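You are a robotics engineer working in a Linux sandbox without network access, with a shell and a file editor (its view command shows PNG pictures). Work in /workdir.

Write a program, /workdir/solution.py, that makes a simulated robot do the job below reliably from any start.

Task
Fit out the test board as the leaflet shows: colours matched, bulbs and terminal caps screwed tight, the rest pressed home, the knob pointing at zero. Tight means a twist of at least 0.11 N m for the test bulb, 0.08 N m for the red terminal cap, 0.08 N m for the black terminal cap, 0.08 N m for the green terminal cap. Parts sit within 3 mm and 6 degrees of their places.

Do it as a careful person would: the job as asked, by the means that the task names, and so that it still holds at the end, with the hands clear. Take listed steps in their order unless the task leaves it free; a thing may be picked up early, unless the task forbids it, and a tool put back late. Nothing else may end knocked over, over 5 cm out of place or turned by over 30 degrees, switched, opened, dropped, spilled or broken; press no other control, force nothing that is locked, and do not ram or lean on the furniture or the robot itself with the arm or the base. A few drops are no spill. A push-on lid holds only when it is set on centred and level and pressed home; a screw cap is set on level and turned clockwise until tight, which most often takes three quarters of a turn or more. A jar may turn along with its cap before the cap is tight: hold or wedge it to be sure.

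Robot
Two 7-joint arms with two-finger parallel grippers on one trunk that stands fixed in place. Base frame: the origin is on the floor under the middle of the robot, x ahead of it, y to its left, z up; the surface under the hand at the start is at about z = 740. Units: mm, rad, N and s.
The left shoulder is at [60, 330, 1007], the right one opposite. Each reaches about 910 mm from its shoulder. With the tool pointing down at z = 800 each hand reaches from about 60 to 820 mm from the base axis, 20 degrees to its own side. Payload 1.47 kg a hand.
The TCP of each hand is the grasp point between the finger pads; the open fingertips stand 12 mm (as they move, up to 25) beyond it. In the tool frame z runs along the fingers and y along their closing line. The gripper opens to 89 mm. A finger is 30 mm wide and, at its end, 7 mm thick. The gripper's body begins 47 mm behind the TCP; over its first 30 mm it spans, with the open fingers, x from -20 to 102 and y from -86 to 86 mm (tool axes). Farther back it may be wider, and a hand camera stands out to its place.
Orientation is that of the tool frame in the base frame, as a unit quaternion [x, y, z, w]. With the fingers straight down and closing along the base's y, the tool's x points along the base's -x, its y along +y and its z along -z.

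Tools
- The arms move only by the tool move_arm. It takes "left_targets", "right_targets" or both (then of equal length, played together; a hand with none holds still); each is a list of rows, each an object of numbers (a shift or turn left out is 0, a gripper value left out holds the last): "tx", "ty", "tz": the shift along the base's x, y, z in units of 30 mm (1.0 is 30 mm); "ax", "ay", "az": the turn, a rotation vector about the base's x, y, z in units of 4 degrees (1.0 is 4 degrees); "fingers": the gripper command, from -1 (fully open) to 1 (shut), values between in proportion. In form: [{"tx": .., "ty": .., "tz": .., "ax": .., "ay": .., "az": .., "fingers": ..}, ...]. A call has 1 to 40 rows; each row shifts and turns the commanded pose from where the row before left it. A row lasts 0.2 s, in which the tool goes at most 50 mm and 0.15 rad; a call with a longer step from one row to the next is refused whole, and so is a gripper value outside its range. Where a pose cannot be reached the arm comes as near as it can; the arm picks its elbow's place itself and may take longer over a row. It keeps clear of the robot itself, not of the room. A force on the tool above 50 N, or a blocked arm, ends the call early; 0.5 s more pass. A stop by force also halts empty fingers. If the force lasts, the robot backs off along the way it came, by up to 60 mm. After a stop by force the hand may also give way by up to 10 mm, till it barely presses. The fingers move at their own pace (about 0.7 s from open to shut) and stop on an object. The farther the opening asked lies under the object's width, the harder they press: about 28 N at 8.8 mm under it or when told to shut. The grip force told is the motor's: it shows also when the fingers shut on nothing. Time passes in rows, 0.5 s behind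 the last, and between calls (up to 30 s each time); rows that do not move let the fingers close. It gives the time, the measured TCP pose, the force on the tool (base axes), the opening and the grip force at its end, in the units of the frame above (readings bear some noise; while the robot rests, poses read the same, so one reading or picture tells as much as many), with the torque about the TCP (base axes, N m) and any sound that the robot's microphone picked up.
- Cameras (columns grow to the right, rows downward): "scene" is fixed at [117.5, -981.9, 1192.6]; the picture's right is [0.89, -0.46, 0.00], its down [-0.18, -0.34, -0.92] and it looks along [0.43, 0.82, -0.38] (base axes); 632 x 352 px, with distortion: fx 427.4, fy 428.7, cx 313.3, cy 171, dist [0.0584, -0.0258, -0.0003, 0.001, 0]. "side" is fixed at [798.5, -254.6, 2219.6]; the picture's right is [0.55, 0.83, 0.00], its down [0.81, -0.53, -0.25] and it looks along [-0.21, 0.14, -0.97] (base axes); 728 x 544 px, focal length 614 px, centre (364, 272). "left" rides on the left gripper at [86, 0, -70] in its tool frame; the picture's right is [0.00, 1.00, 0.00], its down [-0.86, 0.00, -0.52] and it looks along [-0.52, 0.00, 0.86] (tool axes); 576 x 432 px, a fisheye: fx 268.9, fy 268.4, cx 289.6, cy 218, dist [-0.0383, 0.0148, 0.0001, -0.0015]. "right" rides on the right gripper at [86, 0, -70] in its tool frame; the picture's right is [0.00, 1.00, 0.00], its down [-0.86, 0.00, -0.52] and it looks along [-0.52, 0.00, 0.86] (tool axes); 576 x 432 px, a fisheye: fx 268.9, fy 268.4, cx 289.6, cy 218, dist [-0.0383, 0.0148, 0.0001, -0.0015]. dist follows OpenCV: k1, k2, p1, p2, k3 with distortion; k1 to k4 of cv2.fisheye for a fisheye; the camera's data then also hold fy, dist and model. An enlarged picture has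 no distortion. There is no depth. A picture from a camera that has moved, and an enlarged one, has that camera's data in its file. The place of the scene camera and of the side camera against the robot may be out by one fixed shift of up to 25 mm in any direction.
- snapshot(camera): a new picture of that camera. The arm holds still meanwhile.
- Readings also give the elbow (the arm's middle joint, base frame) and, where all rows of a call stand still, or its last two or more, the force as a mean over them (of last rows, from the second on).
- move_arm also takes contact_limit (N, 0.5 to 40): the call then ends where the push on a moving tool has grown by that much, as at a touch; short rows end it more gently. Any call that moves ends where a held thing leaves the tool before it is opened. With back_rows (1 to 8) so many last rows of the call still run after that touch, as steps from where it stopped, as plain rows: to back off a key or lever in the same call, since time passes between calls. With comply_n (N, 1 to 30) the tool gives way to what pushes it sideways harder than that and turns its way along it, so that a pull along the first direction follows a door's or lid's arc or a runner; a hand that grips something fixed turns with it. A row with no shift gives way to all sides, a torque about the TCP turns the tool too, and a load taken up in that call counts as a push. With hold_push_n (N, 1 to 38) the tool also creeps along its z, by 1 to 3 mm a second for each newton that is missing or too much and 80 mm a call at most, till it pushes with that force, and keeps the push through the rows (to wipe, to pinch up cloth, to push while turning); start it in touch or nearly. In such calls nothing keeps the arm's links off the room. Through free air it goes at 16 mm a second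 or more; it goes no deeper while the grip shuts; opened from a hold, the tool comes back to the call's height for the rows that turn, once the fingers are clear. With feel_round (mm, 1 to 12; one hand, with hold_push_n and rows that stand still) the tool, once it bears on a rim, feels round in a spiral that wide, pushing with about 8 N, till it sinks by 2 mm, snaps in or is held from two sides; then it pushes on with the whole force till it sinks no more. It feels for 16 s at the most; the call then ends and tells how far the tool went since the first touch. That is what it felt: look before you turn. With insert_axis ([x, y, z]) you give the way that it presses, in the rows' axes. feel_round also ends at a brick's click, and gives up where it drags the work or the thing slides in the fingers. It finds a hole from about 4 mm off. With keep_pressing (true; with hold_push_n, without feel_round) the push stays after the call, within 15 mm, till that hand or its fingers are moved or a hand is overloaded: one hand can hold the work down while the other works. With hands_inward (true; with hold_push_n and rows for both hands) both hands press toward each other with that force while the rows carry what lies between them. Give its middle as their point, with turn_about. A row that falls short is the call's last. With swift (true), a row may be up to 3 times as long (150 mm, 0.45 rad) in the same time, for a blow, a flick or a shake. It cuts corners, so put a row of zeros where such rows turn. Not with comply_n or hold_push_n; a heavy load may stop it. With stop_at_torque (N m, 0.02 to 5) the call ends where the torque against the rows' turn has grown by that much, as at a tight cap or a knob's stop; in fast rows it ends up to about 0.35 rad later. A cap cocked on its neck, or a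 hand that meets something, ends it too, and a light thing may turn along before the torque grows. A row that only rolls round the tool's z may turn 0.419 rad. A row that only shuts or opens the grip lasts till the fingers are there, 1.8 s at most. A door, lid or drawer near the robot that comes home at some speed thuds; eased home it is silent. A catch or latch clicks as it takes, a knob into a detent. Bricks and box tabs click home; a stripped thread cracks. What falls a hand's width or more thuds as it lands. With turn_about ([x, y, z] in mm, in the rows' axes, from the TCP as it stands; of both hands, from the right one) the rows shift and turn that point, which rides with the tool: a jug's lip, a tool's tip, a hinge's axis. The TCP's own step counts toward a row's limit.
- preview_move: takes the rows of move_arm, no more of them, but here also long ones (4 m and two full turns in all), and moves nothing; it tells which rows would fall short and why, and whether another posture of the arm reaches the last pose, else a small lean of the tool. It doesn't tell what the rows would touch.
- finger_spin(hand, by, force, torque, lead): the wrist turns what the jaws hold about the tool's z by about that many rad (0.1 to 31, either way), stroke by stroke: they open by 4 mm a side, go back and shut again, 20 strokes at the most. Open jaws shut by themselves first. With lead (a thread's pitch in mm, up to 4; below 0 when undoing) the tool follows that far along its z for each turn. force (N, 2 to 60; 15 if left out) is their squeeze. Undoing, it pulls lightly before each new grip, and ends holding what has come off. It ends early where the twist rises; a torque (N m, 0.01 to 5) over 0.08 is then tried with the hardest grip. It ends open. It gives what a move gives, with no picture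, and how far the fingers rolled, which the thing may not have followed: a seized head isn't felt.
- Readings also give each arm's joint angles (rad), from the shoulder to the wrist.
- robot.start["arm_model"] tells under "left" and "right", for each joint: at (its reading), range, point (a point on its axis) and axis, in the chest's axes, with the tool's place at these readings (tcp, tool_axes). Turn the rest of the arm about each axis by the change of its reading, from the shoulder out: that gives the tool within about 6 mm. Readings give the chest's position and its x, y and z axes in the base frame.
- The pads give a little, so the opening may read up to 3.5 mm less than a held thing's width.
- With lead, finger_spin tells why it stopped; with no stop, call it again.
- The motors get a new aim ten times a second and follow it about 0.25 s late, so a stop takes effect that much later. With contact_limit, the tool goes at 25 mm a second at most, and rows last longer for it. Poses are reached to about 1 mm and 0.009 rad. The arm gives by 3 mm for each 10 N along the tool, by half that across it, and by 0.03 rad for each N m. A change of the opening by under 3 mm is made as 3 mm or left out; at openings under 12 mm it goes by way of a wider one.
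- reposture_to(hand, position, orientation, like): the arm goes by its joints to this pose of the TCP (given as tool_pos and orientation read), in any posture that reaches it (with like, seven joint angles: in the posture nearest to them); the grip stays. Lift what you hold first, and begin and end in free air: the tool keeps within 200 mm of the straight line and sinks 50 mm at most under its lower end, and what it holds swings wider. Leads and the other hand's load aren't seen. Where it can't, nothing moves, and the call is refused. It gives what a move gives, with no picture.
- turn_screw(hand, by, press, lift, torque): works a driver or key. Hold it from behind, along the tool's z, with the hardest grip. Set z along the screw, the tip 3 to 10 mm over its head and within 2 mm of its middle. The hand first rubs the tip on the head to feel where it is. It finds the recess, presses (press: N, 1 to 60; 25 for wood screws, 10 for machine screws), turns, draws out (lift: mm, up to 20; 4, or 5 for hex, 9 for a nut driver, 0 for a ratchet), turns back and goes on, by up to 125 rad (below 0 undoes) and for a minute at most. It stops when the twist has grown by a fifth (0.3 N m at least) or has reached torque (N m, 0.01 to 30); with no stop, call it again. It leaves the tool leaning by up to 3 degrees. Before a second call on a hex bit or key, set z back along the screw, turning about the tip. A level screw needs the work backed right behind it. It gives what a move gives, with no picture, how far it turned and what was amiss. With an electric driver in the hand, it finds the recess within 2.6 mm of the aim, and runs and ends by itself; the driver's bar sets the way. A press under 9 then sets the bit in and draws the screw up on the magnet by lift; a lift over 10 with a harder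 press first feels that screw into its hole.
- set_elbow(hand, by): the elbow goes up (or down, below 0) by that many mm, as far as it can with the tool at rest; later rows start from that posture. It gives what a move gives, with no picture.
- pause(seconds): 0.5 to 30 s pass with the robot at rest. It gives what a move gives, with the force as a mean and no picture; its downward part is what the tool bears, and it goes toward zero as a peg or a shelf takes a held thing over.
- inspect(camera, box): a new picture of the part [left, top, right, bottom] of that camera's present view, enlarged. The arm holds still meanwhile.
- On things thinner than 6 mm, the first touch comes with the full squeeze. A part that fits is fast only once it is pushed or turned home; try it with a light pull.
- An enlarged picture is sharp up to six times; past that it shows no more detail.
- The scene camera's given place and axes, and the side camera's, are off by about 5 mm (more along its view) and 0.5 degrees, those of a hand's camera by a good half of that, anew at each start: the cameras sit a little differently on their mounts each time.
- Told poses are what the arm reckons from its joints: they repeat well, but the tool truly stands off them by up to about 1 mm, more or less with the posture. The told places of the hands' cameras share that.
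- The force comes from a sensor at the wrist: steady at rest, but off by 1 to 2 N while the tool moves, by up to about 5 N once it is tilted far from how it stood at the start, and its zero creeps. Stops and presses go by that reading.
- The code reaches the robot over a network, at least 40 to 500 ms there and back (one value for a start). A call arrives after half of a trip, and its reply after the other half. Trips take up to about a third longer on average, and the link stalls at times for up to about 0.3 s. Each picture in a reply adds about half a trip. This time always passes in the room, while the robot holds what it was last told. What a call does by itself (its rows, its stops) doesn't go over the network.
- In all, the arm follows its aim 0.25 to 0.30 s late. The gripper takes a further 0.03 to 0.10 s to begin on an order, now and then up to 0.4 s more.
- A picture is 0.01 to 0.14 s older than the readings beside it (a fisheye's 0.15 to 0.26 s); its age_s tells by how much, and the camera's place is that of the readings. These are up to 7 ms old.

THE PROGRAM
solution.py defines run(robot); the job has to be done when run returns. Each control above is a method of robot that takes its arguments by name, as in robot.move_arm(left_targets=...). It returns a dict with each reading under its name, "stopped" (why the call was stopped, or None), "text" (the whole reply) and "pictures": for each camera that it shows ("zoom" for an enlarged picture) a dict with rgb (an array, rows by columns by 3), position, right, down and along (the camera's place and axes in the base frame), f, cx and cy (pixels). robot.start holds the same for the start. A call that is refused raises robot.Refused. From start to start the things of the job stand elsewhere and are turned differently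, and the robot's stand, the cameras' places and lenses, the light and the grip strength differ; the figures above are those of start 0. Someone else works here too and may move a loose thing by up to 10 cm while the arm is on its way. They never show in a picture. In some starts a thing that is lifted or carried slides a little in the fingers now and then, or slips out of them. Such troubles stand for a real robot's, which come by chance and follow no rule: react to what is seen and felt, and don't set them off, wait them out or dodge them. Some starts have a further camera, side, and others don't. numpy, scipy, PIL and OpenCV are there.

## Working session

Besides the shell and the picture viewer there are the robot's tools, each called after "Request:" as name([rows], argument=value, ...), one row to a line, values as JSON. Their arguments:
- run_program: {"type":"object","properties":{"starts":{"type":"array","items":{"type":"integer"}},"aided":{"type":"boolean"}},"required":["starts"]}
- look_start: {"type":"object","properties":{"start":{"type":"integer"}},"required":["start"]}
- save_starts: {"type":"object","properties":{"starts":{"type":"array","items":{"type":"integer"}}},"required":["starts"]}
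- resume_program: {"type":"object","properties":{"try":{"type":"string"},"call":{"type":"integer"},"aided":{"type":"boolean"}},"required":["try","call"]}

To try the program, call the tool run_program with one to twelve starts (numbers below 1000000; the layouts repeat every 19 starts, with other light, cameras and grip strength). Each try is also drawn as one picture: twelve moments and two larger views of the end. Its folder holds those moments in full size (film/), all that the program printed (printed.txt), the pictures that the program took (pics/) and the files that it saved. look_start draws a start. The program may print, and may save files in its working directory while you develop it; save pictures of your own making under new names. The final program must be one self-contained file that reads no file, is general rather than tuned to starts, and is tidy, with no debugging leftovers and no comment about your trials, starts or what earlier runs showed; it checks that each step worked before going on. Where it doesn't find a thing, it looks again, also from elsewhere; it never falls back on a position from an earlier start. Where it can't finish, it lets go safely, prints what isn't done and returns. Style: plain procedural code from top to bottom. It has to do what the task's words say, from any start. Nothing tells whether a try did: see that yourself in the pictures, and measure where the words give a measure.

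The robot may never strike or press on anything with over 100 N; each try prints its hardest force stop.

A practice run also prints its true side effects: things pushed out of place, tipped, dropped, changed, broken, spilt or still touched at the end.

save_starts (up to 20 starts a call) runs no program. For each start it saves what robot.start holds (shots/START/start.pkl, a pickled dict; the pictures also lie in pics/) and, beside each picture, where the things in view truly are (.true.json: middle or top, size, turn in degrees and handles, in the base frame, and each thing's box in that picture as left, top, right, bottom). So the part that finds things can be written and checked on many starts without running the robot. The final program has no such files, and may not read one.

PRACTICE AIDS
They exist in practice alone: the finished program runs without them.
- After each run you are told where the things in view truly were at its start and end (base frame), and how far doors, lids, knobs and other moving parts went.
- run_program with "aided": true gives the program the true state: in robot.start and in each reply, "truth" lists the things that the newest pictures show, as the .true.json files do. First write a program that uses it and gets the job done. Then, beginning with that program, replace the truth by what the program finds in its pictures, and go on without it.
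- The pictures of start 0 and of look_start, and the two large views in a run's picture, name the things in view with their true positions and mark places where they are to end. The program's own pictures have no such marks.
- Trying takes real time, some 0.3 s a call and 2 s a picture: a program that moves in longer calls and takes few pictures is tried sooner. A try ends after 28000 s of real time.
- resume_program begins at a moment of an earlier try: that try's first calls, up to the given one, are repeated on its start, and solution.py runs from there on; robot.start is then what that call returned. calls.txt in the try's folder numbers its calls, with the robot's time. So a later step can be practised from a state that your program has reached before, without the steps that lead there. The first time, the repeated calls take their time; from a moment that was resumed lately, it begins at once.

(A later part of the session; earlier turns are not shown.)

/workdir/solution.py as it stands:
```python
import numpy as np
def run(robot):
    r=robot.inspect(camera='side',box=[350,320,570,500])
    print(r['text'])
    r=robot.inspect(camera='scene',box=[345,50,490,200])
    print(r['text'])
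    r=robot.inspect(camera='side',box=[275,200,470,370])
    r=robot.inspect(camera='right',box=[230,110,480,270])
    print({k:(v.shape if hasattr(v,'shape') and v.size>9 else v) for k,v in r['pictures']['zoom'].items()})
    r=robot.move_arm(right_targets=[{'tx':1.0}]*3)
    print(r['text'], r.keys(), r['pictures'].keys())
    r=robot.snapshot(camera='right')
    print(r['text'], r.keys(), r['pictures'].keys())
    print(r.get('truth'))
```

View /workdir/runs/003_start0/film.png

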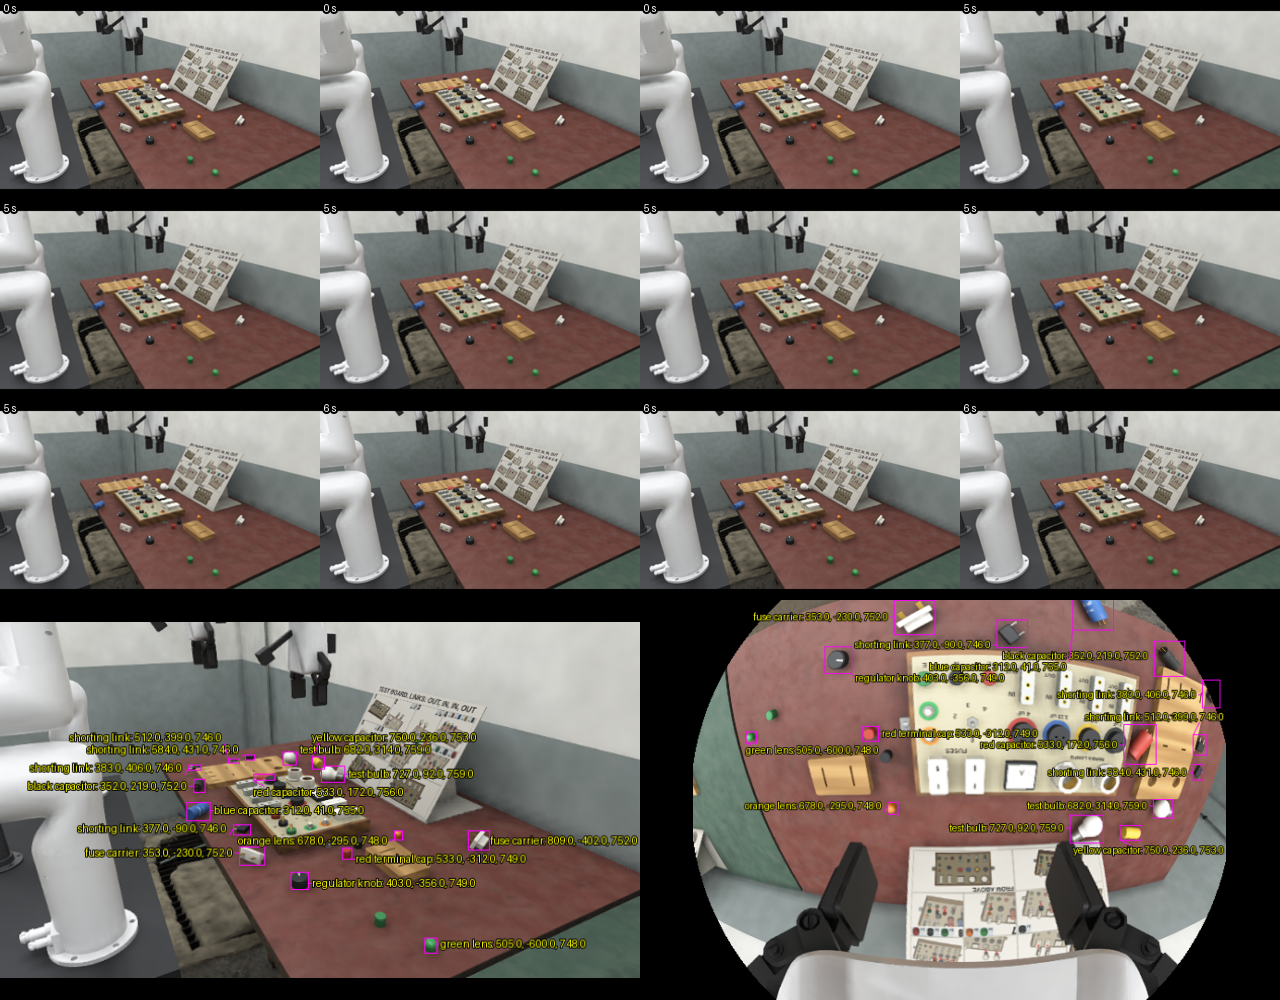

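View /workdir/runs/003_start0/pics/001_zoom.png

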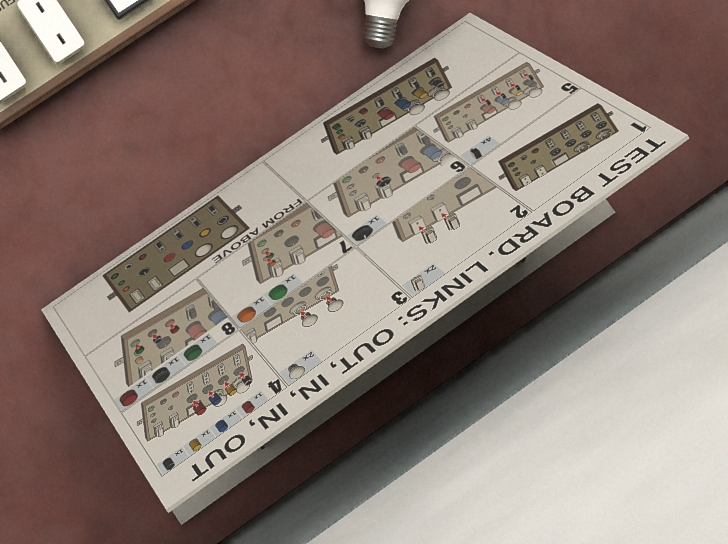

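View /workdir/runs/003_start0/pics/002_zoom.png

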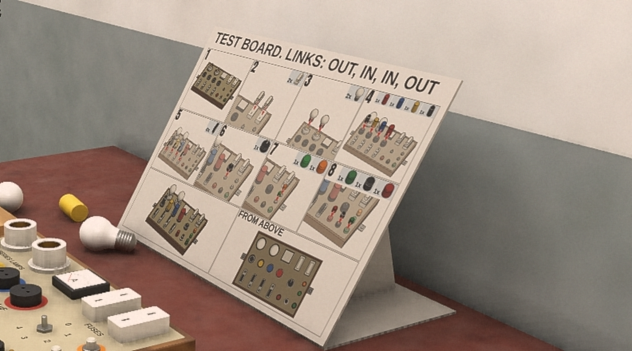

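View /workdir/runs/003_start0/pics/003_zoom.png

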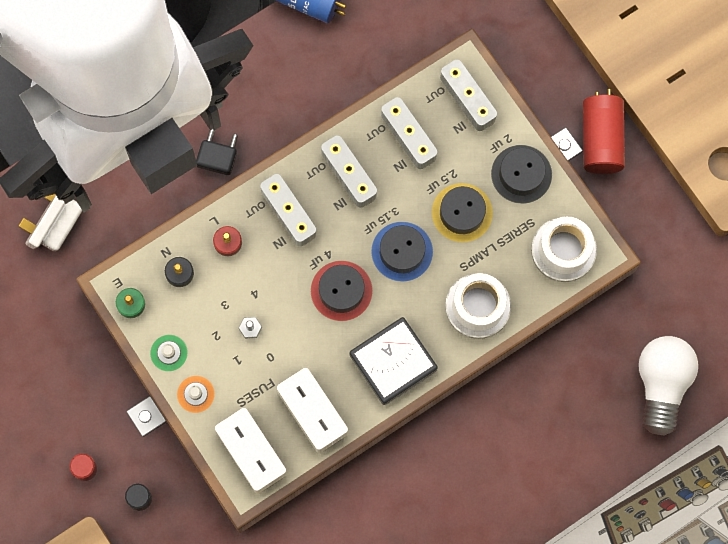

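View /workdir/runs/003_start0/pics/004_zoom.png

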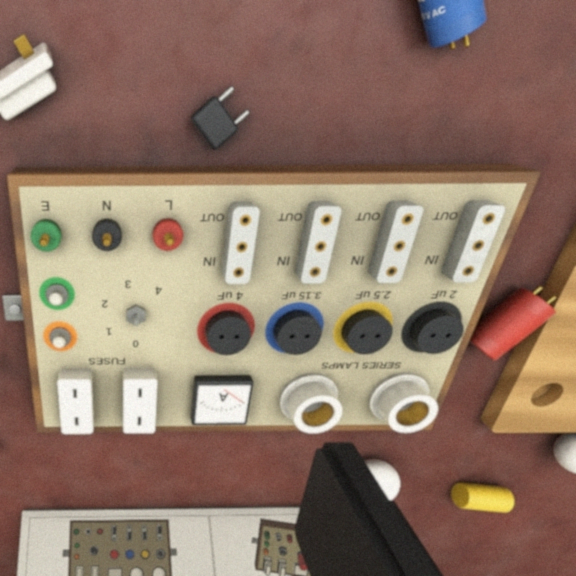

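View /workdir/pics/sides0.png

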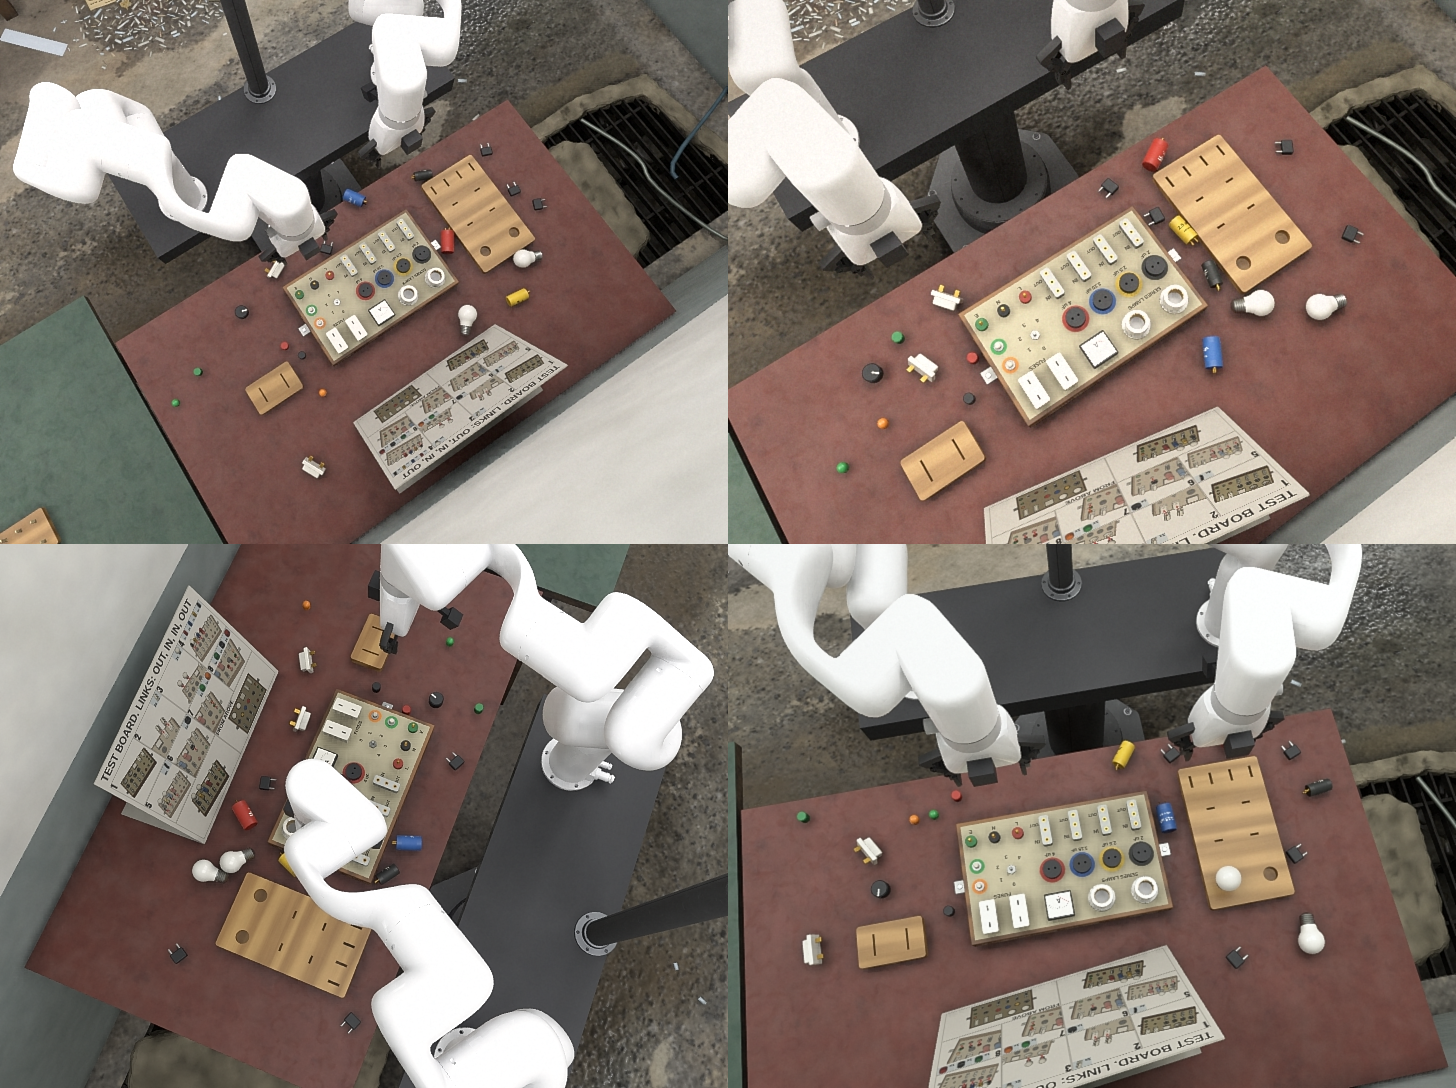

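View /workdir/pics/sides1.png

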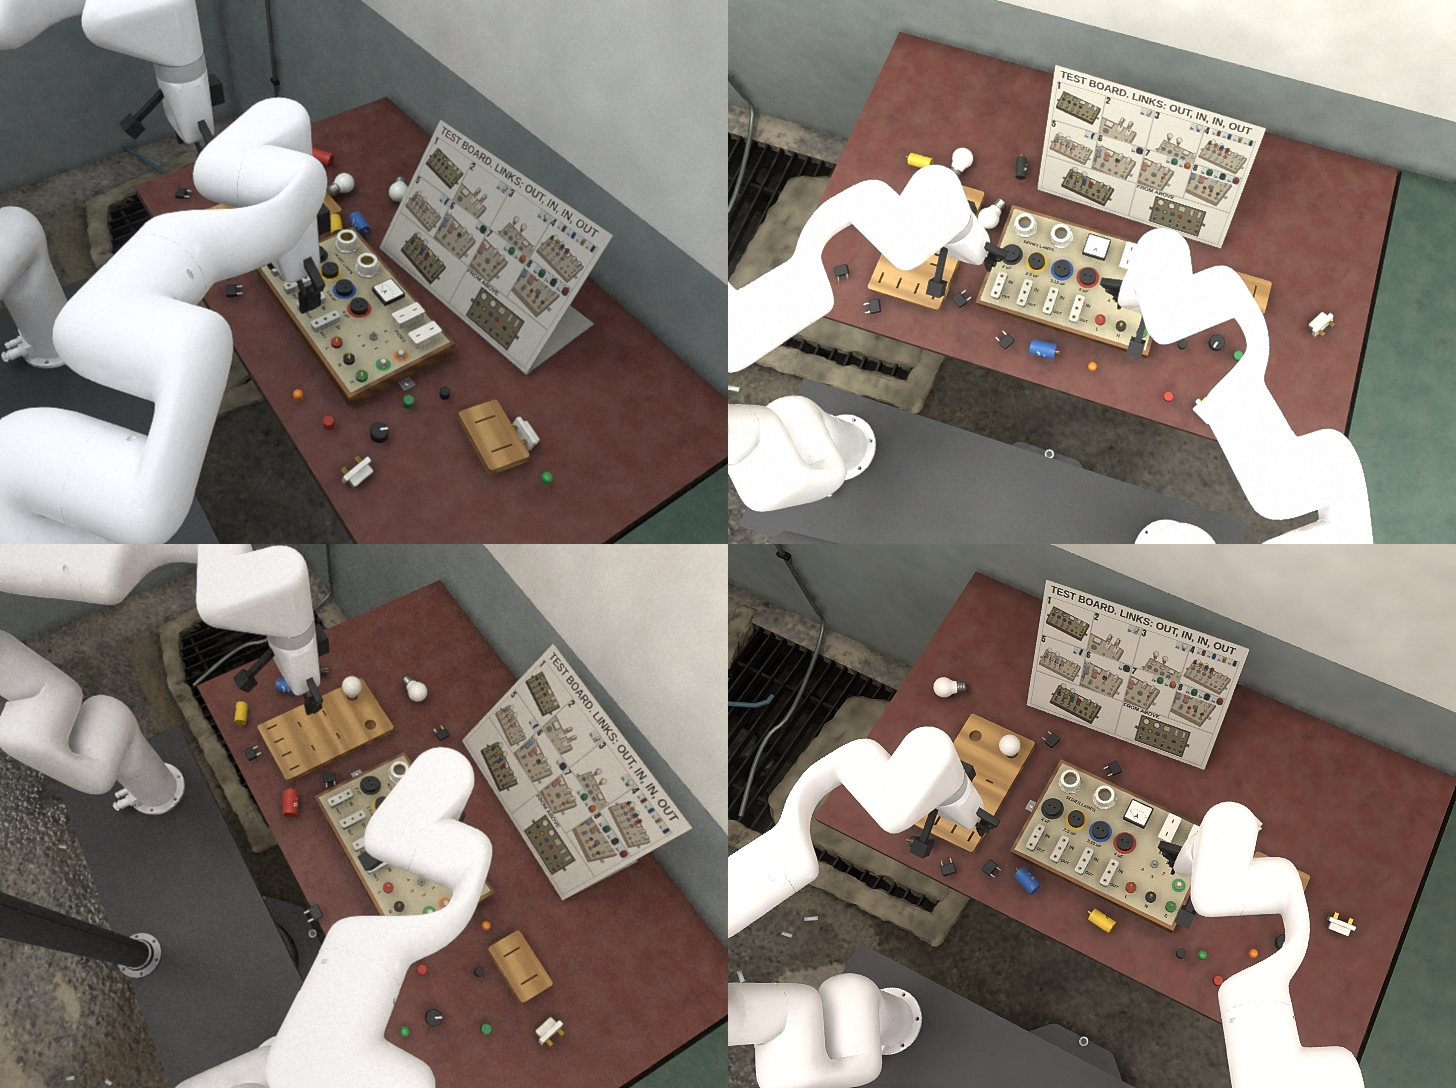

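View /workdir/pics/sides2.png

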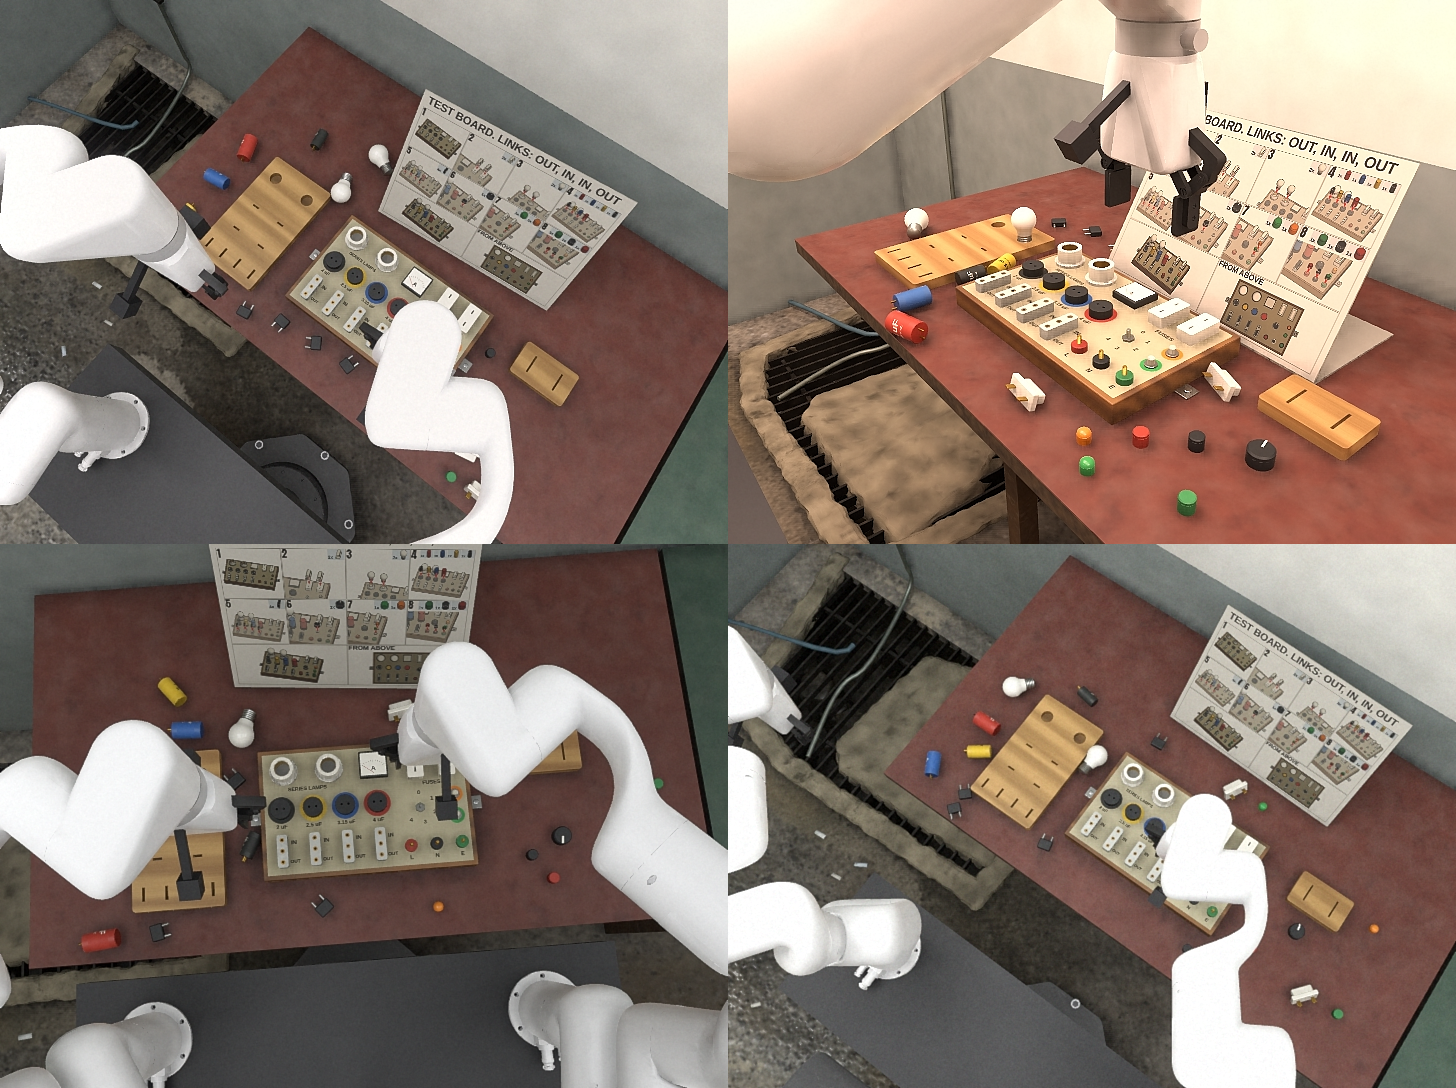

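View /workdir/pics/sides3.png

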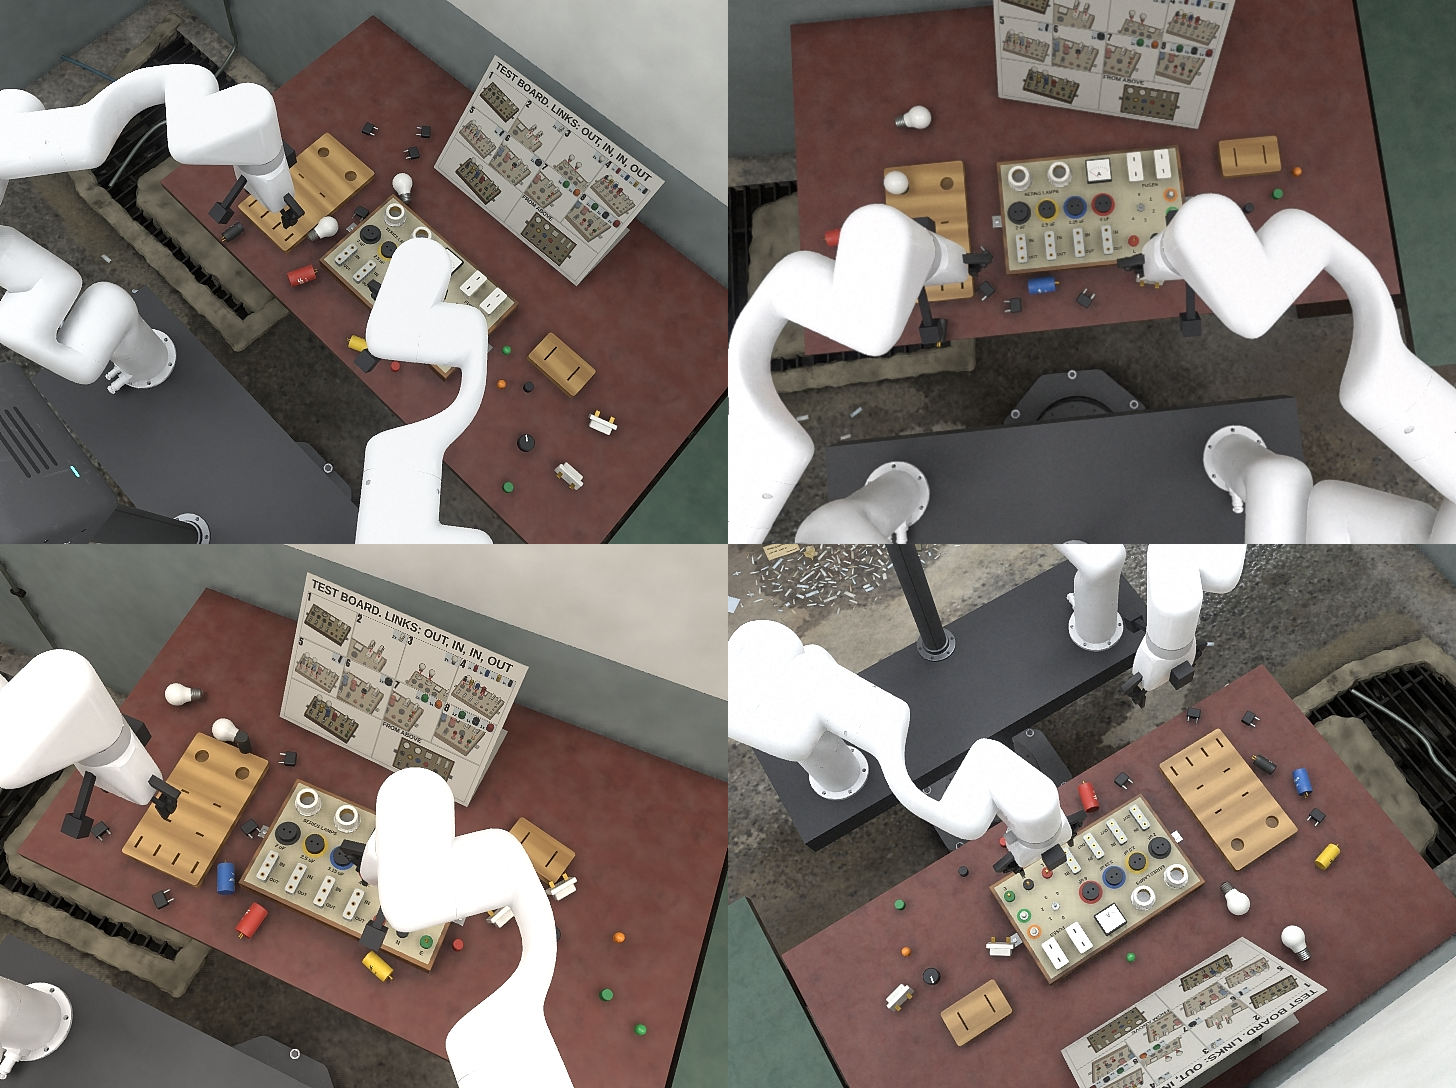

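View /workdir/pics/sides4.png

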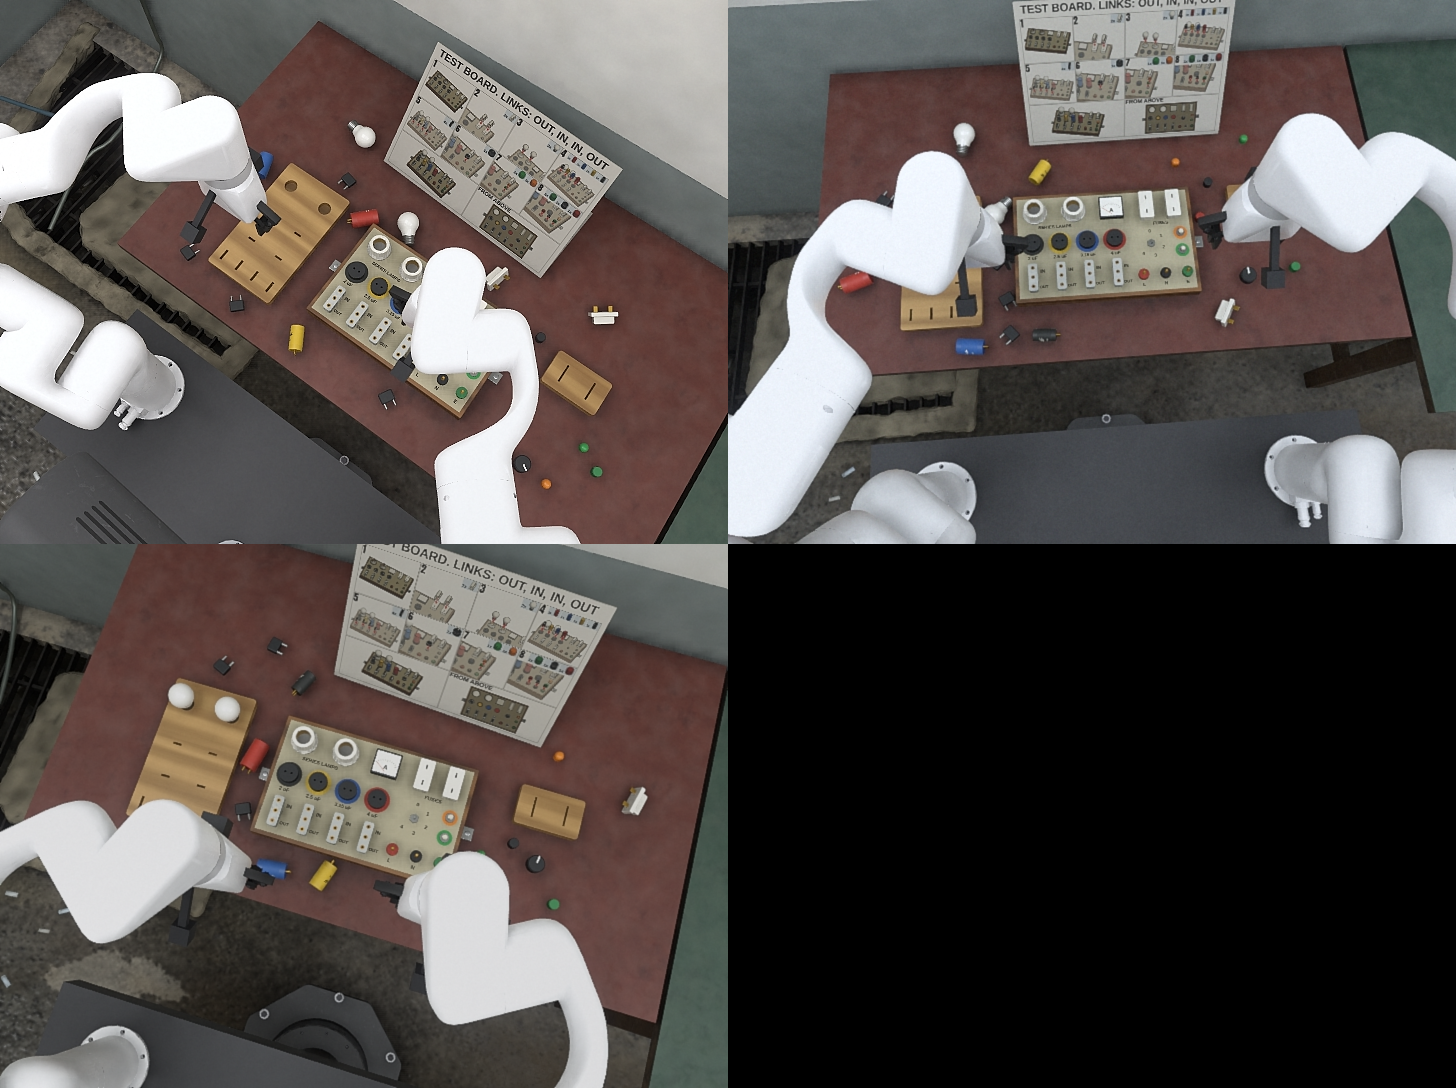

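```bash
cd /workdir; python3 -c "
import json
from collections import defaultdict
D=defaultdict(list)
for i in range(19):
    T={}
    for c in ['side','left','right','scene']:
        for t in json.load(open('shots/%d/pics/000_%s.true.json'%(i,c)))['things']:
            T[(t['name'],tuple(t['centre']))]=t
    for t in T.values(): D[t['name']].append((i,t))
for n,l in D.items():
    print(n,l[0][1]['size'], set(tuple(t['size']) for i,t in l))
    print('  ',' | '.join('%d: %d,%d,%d y%d t%d'%(i,*t['centre'],t['yaw'],t.get('tilt',-1)) for i,t in l))
"
```

```text
test bulb [45.0, 45.0, 75.0] {(45.0, 45.0, 75.0)}
   0: 682,314,759 y134 t79 | 0: 727,92,759 y22 t79 | 1: 853,258,759 y64 t79 | 1: 779,150,759 y-40 t79 | 2: 674,181,759 y100 t79 | 2: 634,134,759 y165 t79 | 3: 729,316,759 y-168 t79 | 3: 610,185,782 y-90 t0 | 4: 739,418,764 y-38 t97 | 4: 852,343,759 y-13 t79 | 5: 701,327,759 y106 t79 | 5: 612,217,759 y49 t79 | 6: 560,325,782 y-90 t0 | 6: 701,272,759 y29 t79 | 7: 739,583,759 y-154 t79 | 7: 660,385,782 y-90 t0 | 8: 841,262,759 y-34 t79 | 8: 734,291,758 y61 t79 | 9: 587,373,759 y166 t79 | 9: 710,185,782 y-90 t0 | 10: 510,325,782 y-90 t0 | 10: 591,153,759 y43 t79 | 11: 684,473,759 y-114 t79 | 11: 633,231,758 y-149 t79 | 12: 518,280,759 y161 t79 | 12: 720,225,758 y-85 t79 | 13: 660,275,782 y-90 t0 | 13: 802,245,759 y83 t79 | 14: 718,431,759 y6 t79 | 14: 679,300,758 y-49 t79 | 15: 888,261,759 y64 t79 | 15: 746,212,759 y-111 t79 | 16: 751,330,759 y10 t79 | 16: 624,114,758 y-104 t79 | 17: 789,284,759 y91 t79 | 17: 617,212,758 y-83 t79 | 18: 710,425,782 y-90 t0 | 18: 710,335,782 y-90 t0
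fuse carrier [24.0, 54.0, 36.0] {(24.0, 54.0, 36.0)}
   0: 353,-230,752 y28 t108 | 0: 809,-402,752 y-63 t108 | 1: 553,-390,752 y111 t108 | 1: 467,-291,752 y-52 t108 | 2: 639,-200,752 y-176 t108 | 2: 678,-336,752 y30 t108 | 3: 427,-464,752 y122 t108 | 3: 593,-575,752 y-87 t108 | 4: 683,-298,754 y-8 t114 | 4: 404,-207,752 y-79 t108 | 5: 585,-514,752 y58 t108 | 5: 344,-332,752 y151 t108 | 6: 311,-230,752 y30 t108 | 6: 536,-513,752 y99 t108 | 7: 745,-139,752 y-22 t108 | 7: 628,-386,752 y-176 t108 | 8: 386,-306,752 y-2 t108 | 8: 443,-244,752 y-168 t108 | 9: 662,-323,752 y-21 t108 | 9: 459,-185,752 y-6 t108 | 10: 572,-285,752 y-84 t108 | 10: 602,-135,752 y12 t108 | 11: 760,-61,752 y63 t108 | 11: 471,-407,752 y51 t108 | 12: 491,-435,752 y1 t108 | 12: 619,-417,752 y-160 t108 | 13: 405,-596,752 y59 t108 | 13: 425,-203,752 y-14 t108 | 14: 652,-396,754 y-126 t113 | 14: 561,-314,752 y-115 t108 | 15: 550,-445,752 y-166 t108 | 15: 572,-231,754 y-45 t110 | 16: 646,-94,752 y78 t108 | 16: 707,-308,752 y-143 t108 | 17: 367,-239,752 y61 t108 | 17: 560,-473,752 y-20 t108 | 18: 772,-431,752 y-105 t108 | 18: 519,-214,752 y-79 t108
black capacitor [25.0, 25.0, 55.0] {(25.0, 25.0, 55.0)}
   0: 352,219,752 y66 t90 | 1: 699,126,752 y-105 t90 | 2: 338,50,752 y-125 t90 | 3: 461,410,752 y97 t90 | 4: 527,312,752 y-75 t90 | 5: 740,197,752 y-163 t90 | 6: 521,432,752 y160 t90 | 7: 396,461,752 y-71 t90 | 8: 795,412,752 y11 t90 | 9: 570,131,752 y87 t90 | 10: 373,154,752 y-27 t90 | 11: 756,337,752 y-100 t90 | 12: 373,420,752 y-5 t90 | 13: 361,222,752 y80 t90 | 14: 661,256,776 y-160 t1 | 15: 544,442,752 y20 t90 | 16: 459,492,752 y143 t90 | 17: 347,124,752 y86 t90 | 18: 812,229,752 y-24 t90
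shorting link [12.0, 29.0, 34.0] {(12.0, 29.0, 34.0)}
   0: 377,-90,746 y131 t90 | 0: 383,406,746 y158 t90 | 0: 584,431,746 y65 t90 | 0: 512,399,746 y169 t90 | 1: 447,69,746 y-75 t90 | 1: 778,391,746 y28 t90 | 1: 564,402,746 y-123 t90 | 1: 543,107,746 y-98 t90 | 2: 295,348,746 y68 t90 | 2: 670,354,746 y-30 t90 | 2: 293,-240,746 y-26 t90 | 2: 646,-42,746 y-165 t90 | 3: 746,179,746 y119 t90 | 3: 579,339,746 y112 t90 | 3: 371,385,746 y-159 t90 | 3: 334,146,746 y-152 t90 | 4: 431,601,746 y-40 t90 | 4: 513,562,746 y-14 t90 | 4: 652,588,746 y155 t90 | 4: 404,267,746 y-24 t90 | 5: 360,101,746 y61 t90 | 5: 416,216,746 y-34 t90 | 5: 392,478,746 y-146 t90 | 5: 342,388,746 y121 t90 | 6: 413,159,746 y-106 t90 | 6: 288,307,746 y1 t90 | 6: 699,142,746 y92 t90 | 6: 243,-94,746 y-173 t90 | 7: 414,299,746 y-102 t90 | 7: 378,384,746 y44 t90 | 7: 731,328,746 y74 t90 | 7: 727,175,746 y143 t90 | 8: 390,282,746 y10 t90 | 8: 433,39,746 y-15 t90 | 8: 422,124,746 y124 t90 | 8: 412,205,746 y176 t90 | 9: 820,228,746 y-123 t90 | 9: 846,157,746 y150 t90 | 9: 766,116,746 y-109 t90 | 9: 836,70,746 y149 t90 | 10: 413,407,746 y-75 t90 | 10: 240,315,746 y-78 t90 | 10: 263,35,746 y40 t90 | 10: 501,178,746 y38 t90 | 11: 426,205,746 y15 t90 | 11: 367,408,746 y-130 t90 | 11: 762,139,746 y5 t90 | 11: 415,418,746 y43 t90 | 12: 871,305,746 y128 t90 | 12: 610,254,746 y-168 t90 | 12: 787,398,746 y-72 t90 | 12: 808,283,746 y148 t90 | 13: 507,127,746 y36 t90 | 13: 435,129,746 y167 t90 | 13: 400,76,746 y90 t90 | 13: 401,-72,746 y-40 t90 | 14: 518,167,746 y-114 t90 | 14: 680,175,746 y110 t90 | 14: 333,246,746 y-36 t90 | 14: 395,420,746 y-110 t90 | 15: 412,170,746 y16 t90 | 15: 701,462,746 y-74 t90 | 15: 367,385,746 y-44 t90 | 15: 444,486,746 y23 t90 | 16: 643,289,746 y166 t90 | 16: 291,306,746 y45 t90 | 16: 321,456,746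 y-16 t90 | 16: 312,-56,746 y-119 t90 | 17: 665,453,746 y-35 t90 | 17: 510,222,746 y45 t90 | 17: 422,199,746 y-153 t90 | 17: 352,199,746 y131 t90 | 18: 451,298,746 y-47 t90 | 18: 809,388,746 y-24 t90 | 18: 876,300,746 y-101 t90 | 18: 543,257,746 y-155 t90
yellow capacitor [27.0, 27.0, 59.0] {(27.0, 27.0, 59.0)}
   0: 750,236,753 y-98 t90 | 1: 601,135,753 y96 t90 | 2: 532,100,753 y68 t90 | 3: 327,50,753 y143 t90 | 4: 667,313,753 y68 t90 | 5: 683,418,753 y-89 t90 | 6: 305,408,753 y61 t90 | 7: 419,52,753 y-97 t90 | 8: 473,531,753 y178 t90 | 9: 627,128,753 y116 t90 | 10: 675,285,753 y-142 t90 | 11: 503,452,753 y-53 t90 | 12: 392,36,753 y-67 t90 | 13: 494,417,753 y152 t90 | 14: 382,-159,753 y72 t90 | 15: 780,430,753 y-76 t90 | 16: 299,158,753 y32 t90 | 17: 706,120,753 y145 t90 | 18: 477,78,753 y162 t90
blue capacitor [30.0, 30.0, 61.0] {(30.0, 30.0, 61.0)}
   0: 312,41,755 y123 t90 | 1: 813,38,755 y149 t90 | 2: 323,-30,755 y-160 t90 | 3: 463,107,755 y-89 t90 | 4: 715,289,755 y84 t90 | 5: 363,13,755 y95 t90 | 6: 440,423,755 y139 t90 | 7: 425,225,755 y-111 t90 | 8: 578,536,755 y-82 t90 | 9: 450,113,755 y-2 t90 | 10: 596,261,755 y-93 t90 | 11: 418,509,755 y32 t90 | 12: 594,555,755 y-41 t90 | 13: 435,8,755 y92 t90 | 14: 415,161,755 y-151 t90 | 15: 628,482,755 y158 t90 | 16: 560,453,755 y19 t90 | 17: 333,269,755 y84 t90 | 18: 458,167,755 y97 t90
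red capacitor [32.0, 32.0, 65.0] {(32.0, 32.0, 65.0)}
   0: 533,172,756 y55 t90 | 1: 441,185,756 y-59 t90 | 2: 664,40,756 y143 t90 | 3: 321,257,756 y27 t90 | 4: 755,544,756 y-58 t90 | 5: 526,497,756 y111 t90 | 6: 311,151,756 y-118 t90 | 7: 468,553,756 y127 t90 | 8: 676,527,756 y21 t90 | 9: 412,39,756 y105 t90 | 10: 232,418,756 y-84 t90 | 11: 568,480,756 y-89 t90 | 12: 416,232,756 y156 t90 | 13: 574,406,756 y-83 t90 | 14: 358,79,756 y-7 t90 | 15: 401,86,756 y-15 t90 | 16: 589,207,756 y-44 t90 | 17: 482,505,756 y-71 t90 | 18: 646,270,756 y78 t90
regulator knob [32.0, 32.0, 19.0] {(32.0, 32.0, 19.0)}
   0: 403,-356,749 y-16 t0 | 1: 512,-465,749 y-40 t0 | 2: 379,-356,749 y-111 t0 | 3: 504,-447,749 y-100 t0 | 4: 476,-164,749 y-113 t0 | 5: 484,-317,749 y73 t0 | 6: 356,-385,749 y-116 t0 | 7: 542,-297,749 y94 t0 | 8: 517,-247,749 y-103 t0 | 9: 598,-436,749 y-74 t0 | 10: 351,-394,749 y79 t0 | 11: 574,-328,749 y-78 t0 | 12: 482,-336,749 y-43 t0 | 13: 490,-411,749 y82 t0 | 14: 561,-407,749 y-61 t0 | 15: 547,-374,749 y-98 t0 | 16: 362,-332,749 y149 t0 | 17: 442,-293,749 y-86 t0 | 18: 604,-284,749 y-98 t0
orange lens [17.0, 17.0, 16.0] {(17.0, 17.0, 16.0)}
   0: 678,-295,748 y-98 t0 | 1: 597,-490,748 y-23 t0 | 2: 737,-464,748 y165 t0 | 3: 380,-372,748 y-155 t0 | 4: 394,-23,748 y-81 t0 | 5: 360,-89,748 y-173 t0 | 6: 542,-286,748 y175 t0 | 7: 496,-252,748 y27 t0 | 8: 374,-106,748 y-131 t0 | 9: 469,-289,748 y-107 t0 | 10: 245,-166,748 y-135 t0 | 11: 672,-454,748 y-162 t0 | 12: 538,-225,748 y0 t0 | 13: 615,-529,748 y-165 t0 | 14: 608,-517,748 y-158 t0 | 15: 477,-393,748 y-162 t0 | 16: 358,-388,748 y98 t0 | 17: 709,-174,748 y-172 t0 | 18: 817,-279,748 y-88 t0
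green lens [17.0, 17.0, 16.0] {(17.0, 17.0, 16.0)}
   0: 505,-600,748 y-159 t0 | 1: 622,-579,748 y117 t0 | 2: 400,-501,748 y86 t0 | 3: 376,-334,748 y146 t0 | 4: 664,-378,748 y96 t0 | 5: 573,-239,748 y-157 t0 | 6: 295,-379,748 y96 t0 | 7: 447,-162,748 y74 t0 | 8: 440,-330,748 y-178 t0 | 9: 442,-328,748 y-145 t0 | 10: 613,-365,748 y129 t0 | 11: 765,-129,748 y153 t0 | 12: 600,-186,748 y-174 t0 | 13: 444,-432,748 y-100 t0 | 14: 472,-593,748 y92 t0 | 15: 730,-27,748 y92 t0 | 16: 458,-411,748 y-162 t0 | 17: 757,-331,748 y-115 t0 | 18: 592,-184,748 y124 t0
red terminal cap [19.0, 19.0, 18.0] {(19.0, 19.0, 18.0)}
   0: 533,-312,749 y167 t0 | 1: 586,-308,749 y-104 t0 | 2: 431,-308,749 y144 t0 | 3: 347,-285,749 y33 t0 | 4: 411,-102,749 y99 t0 | 5: 347,-252,749 y175 t0 | 6: 381,-297,749 y61 t0 | 7: 415,-209,749 y-72 t0 | 8: 420,-67,749 y101 t0 | 9: 516,-332,749 y-114 t0 | 10: 278,-370,749 y-97 t0 | 11: 491,-271,749 y-47 t0 | 12: 411,-48,749 y-29 t0 | 13: 518,-322,749 y144 t0 | 14: 476,-266,749 y6 t0 | 15: 390,-114,749 y124 t0 | 16: 303,-229,749 y-20 t0 | 17: 576,-210,749 y-11 t0 | 18: 455,-105,749 y139 t0
```

```bash
mkdir -p /workdir/dev && cd /workdir && cat > dev/x0.py <<'E'
import time, pickle, os
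import numpy as np, cv2
from scipy.spatial.transform import Rotation as Rot
DOWN=np.diag([-1.,1,-1])
def rz(a): return Rot.from_euler('z',a,degrees=True).as_matrix()
def ry(a): return Rot.from_euler('y',a,degrees=True).as_matrix()
def rx(a): return Rot.from_euler('x',a,degrees=True).as_matrix()
S={}
LOG=[]
def note(r):
    if 'left_tool_pos' in r: S['r']=r
    return r
def pose(h):
    r=S['r']; return np.array(r[h+'_tool_pos'],float), Rot.from_quat(r[h+'_orientation']).as_matrix()
def rows_to(h,p,R,step=40,turn=0.12,fingers=None):
    p0,R0=pose(h); d=np.array(p)-p0; w=Rot.from_matrix(R@R0.T).as_rotvec()
    n=max(1,int(np.ceil(max(np.linalg.norm(d)/step,np.linalg.norm(w)/turn))))
    row=dict(zip(['tx','ty','tz','ax','ay','az'],map(float,np.r_[d/n/30,np.degrees(w)/n/4])))
    if fingers is not None: row['fingers']=fingers
    return [row]*n
def go(robot,h,p,R,step=40,fingers=None,**k):
    t=time.time()
    r=note(robot.move_arm(**{h+'_targets':rows_to(h,p,R,step,fingers=fingers)},**k))
    q,Q=pose(h)
    print('go',h,np.round(p,1),'err',np.round(q-p,1),np.round(np.degrees(Rot.from_matrix(Q@R.T).as_rotvec()),2),r['stopped'],'t',r['time'],'real %.1f'%(time.time()-t),r[h+'_joint angles'])
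    return r
def zoom(robot,h,box,tag=''):
    t=time.time()
    r=robot.inspect(camera=h,box=[int(b) for b in box]) if box is not None else robot.snapshot(camera=h)
    pic=r['pictures']['zoom' if box is not None else h]
    LOG.append(dict(tag=tag,pic=pic,hand=h,read={k:v for k,v in S['r'].items() if k not in('pictures','text')},box=box))
    print('zoom',tag,pic['rgb'].shape,pic['f'],pic['cx'],pic['cy'],'real %.1f'%(time.time()-t))
    return pic
def proj(robot,h,P):
    p,R=pose(h); c=robot.start['pictures'][h]
    Rc=np.array([[0,1,0],[-.856,0,-.517],[-.517,0,.856]])
    v=Rc@(R.T@(np.array(P)-p)-[86.4,0,-70.2])
    th=np.arctan2(np.hypot(v[0],v[1]),v[2]); k=c['dist']
    td=th*(1+k[0]*th**2+k[1]*th**4+k[2]*th**6+k[3]*th**8)
    return np.array([c['cx'],c['cy']])+c['f']*td*v[:2]/np.hypot(v[0],v[1])
def at(robot,h,P,half,tag=''):
    u=proj(robot,h,P)
    return zoom(robot,h,[max(0,u[0]-half),max(0,u[1]-half),min(576,u[0]+half),min(432,u[1]+half)],tag)
def save(): pickle.dump(LOG,open('log.pkl','wb'))
E
cat dev/x0.py > solution.py; cat >> solution.py <<'E'
def run(robot):
    print(os.getcwd(), time.time())
    note(robot.start)
    go(robot,'left',[400,350,1050],DOWN)
    go(robot,'right',[560,-70,1000],DOWN)
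    zoom(robot,'right',None,'board')
    for k in range(3):
        r=note(robot.move_arm(right_targets=[{}])); print(r['right_tool_pos'],r['right_orientation'],r['time'])
    go(robot,'right',[560,-70,1000],DOWN)
    at(robot,'right',[530,-70,770],150,'board')
    for y in (30,-70,-170):
        go(robot,'right',[600,y,900],DOWN)
        at(robot,'right',[480,y,770],90,'b')
        at(robot,'right',[570,y,770],90,'b')
    # leaflet
    R=ry(-25)@DOWN
    go(robot,'right',[700,-70,1040],R)
    zoom(robot,'right',None,'leaf')
    R=rz(-60)@DOWN
    go(robot,'right',[560,-70,1040],DOWN)
    R=ry(-25)@DOWN
    go(robot,'right',[640,-70,1060],R)
    zoom(robot,'right',None,'leaf')
    save()
    print(time.time())
E
```

```text
(no output)
```

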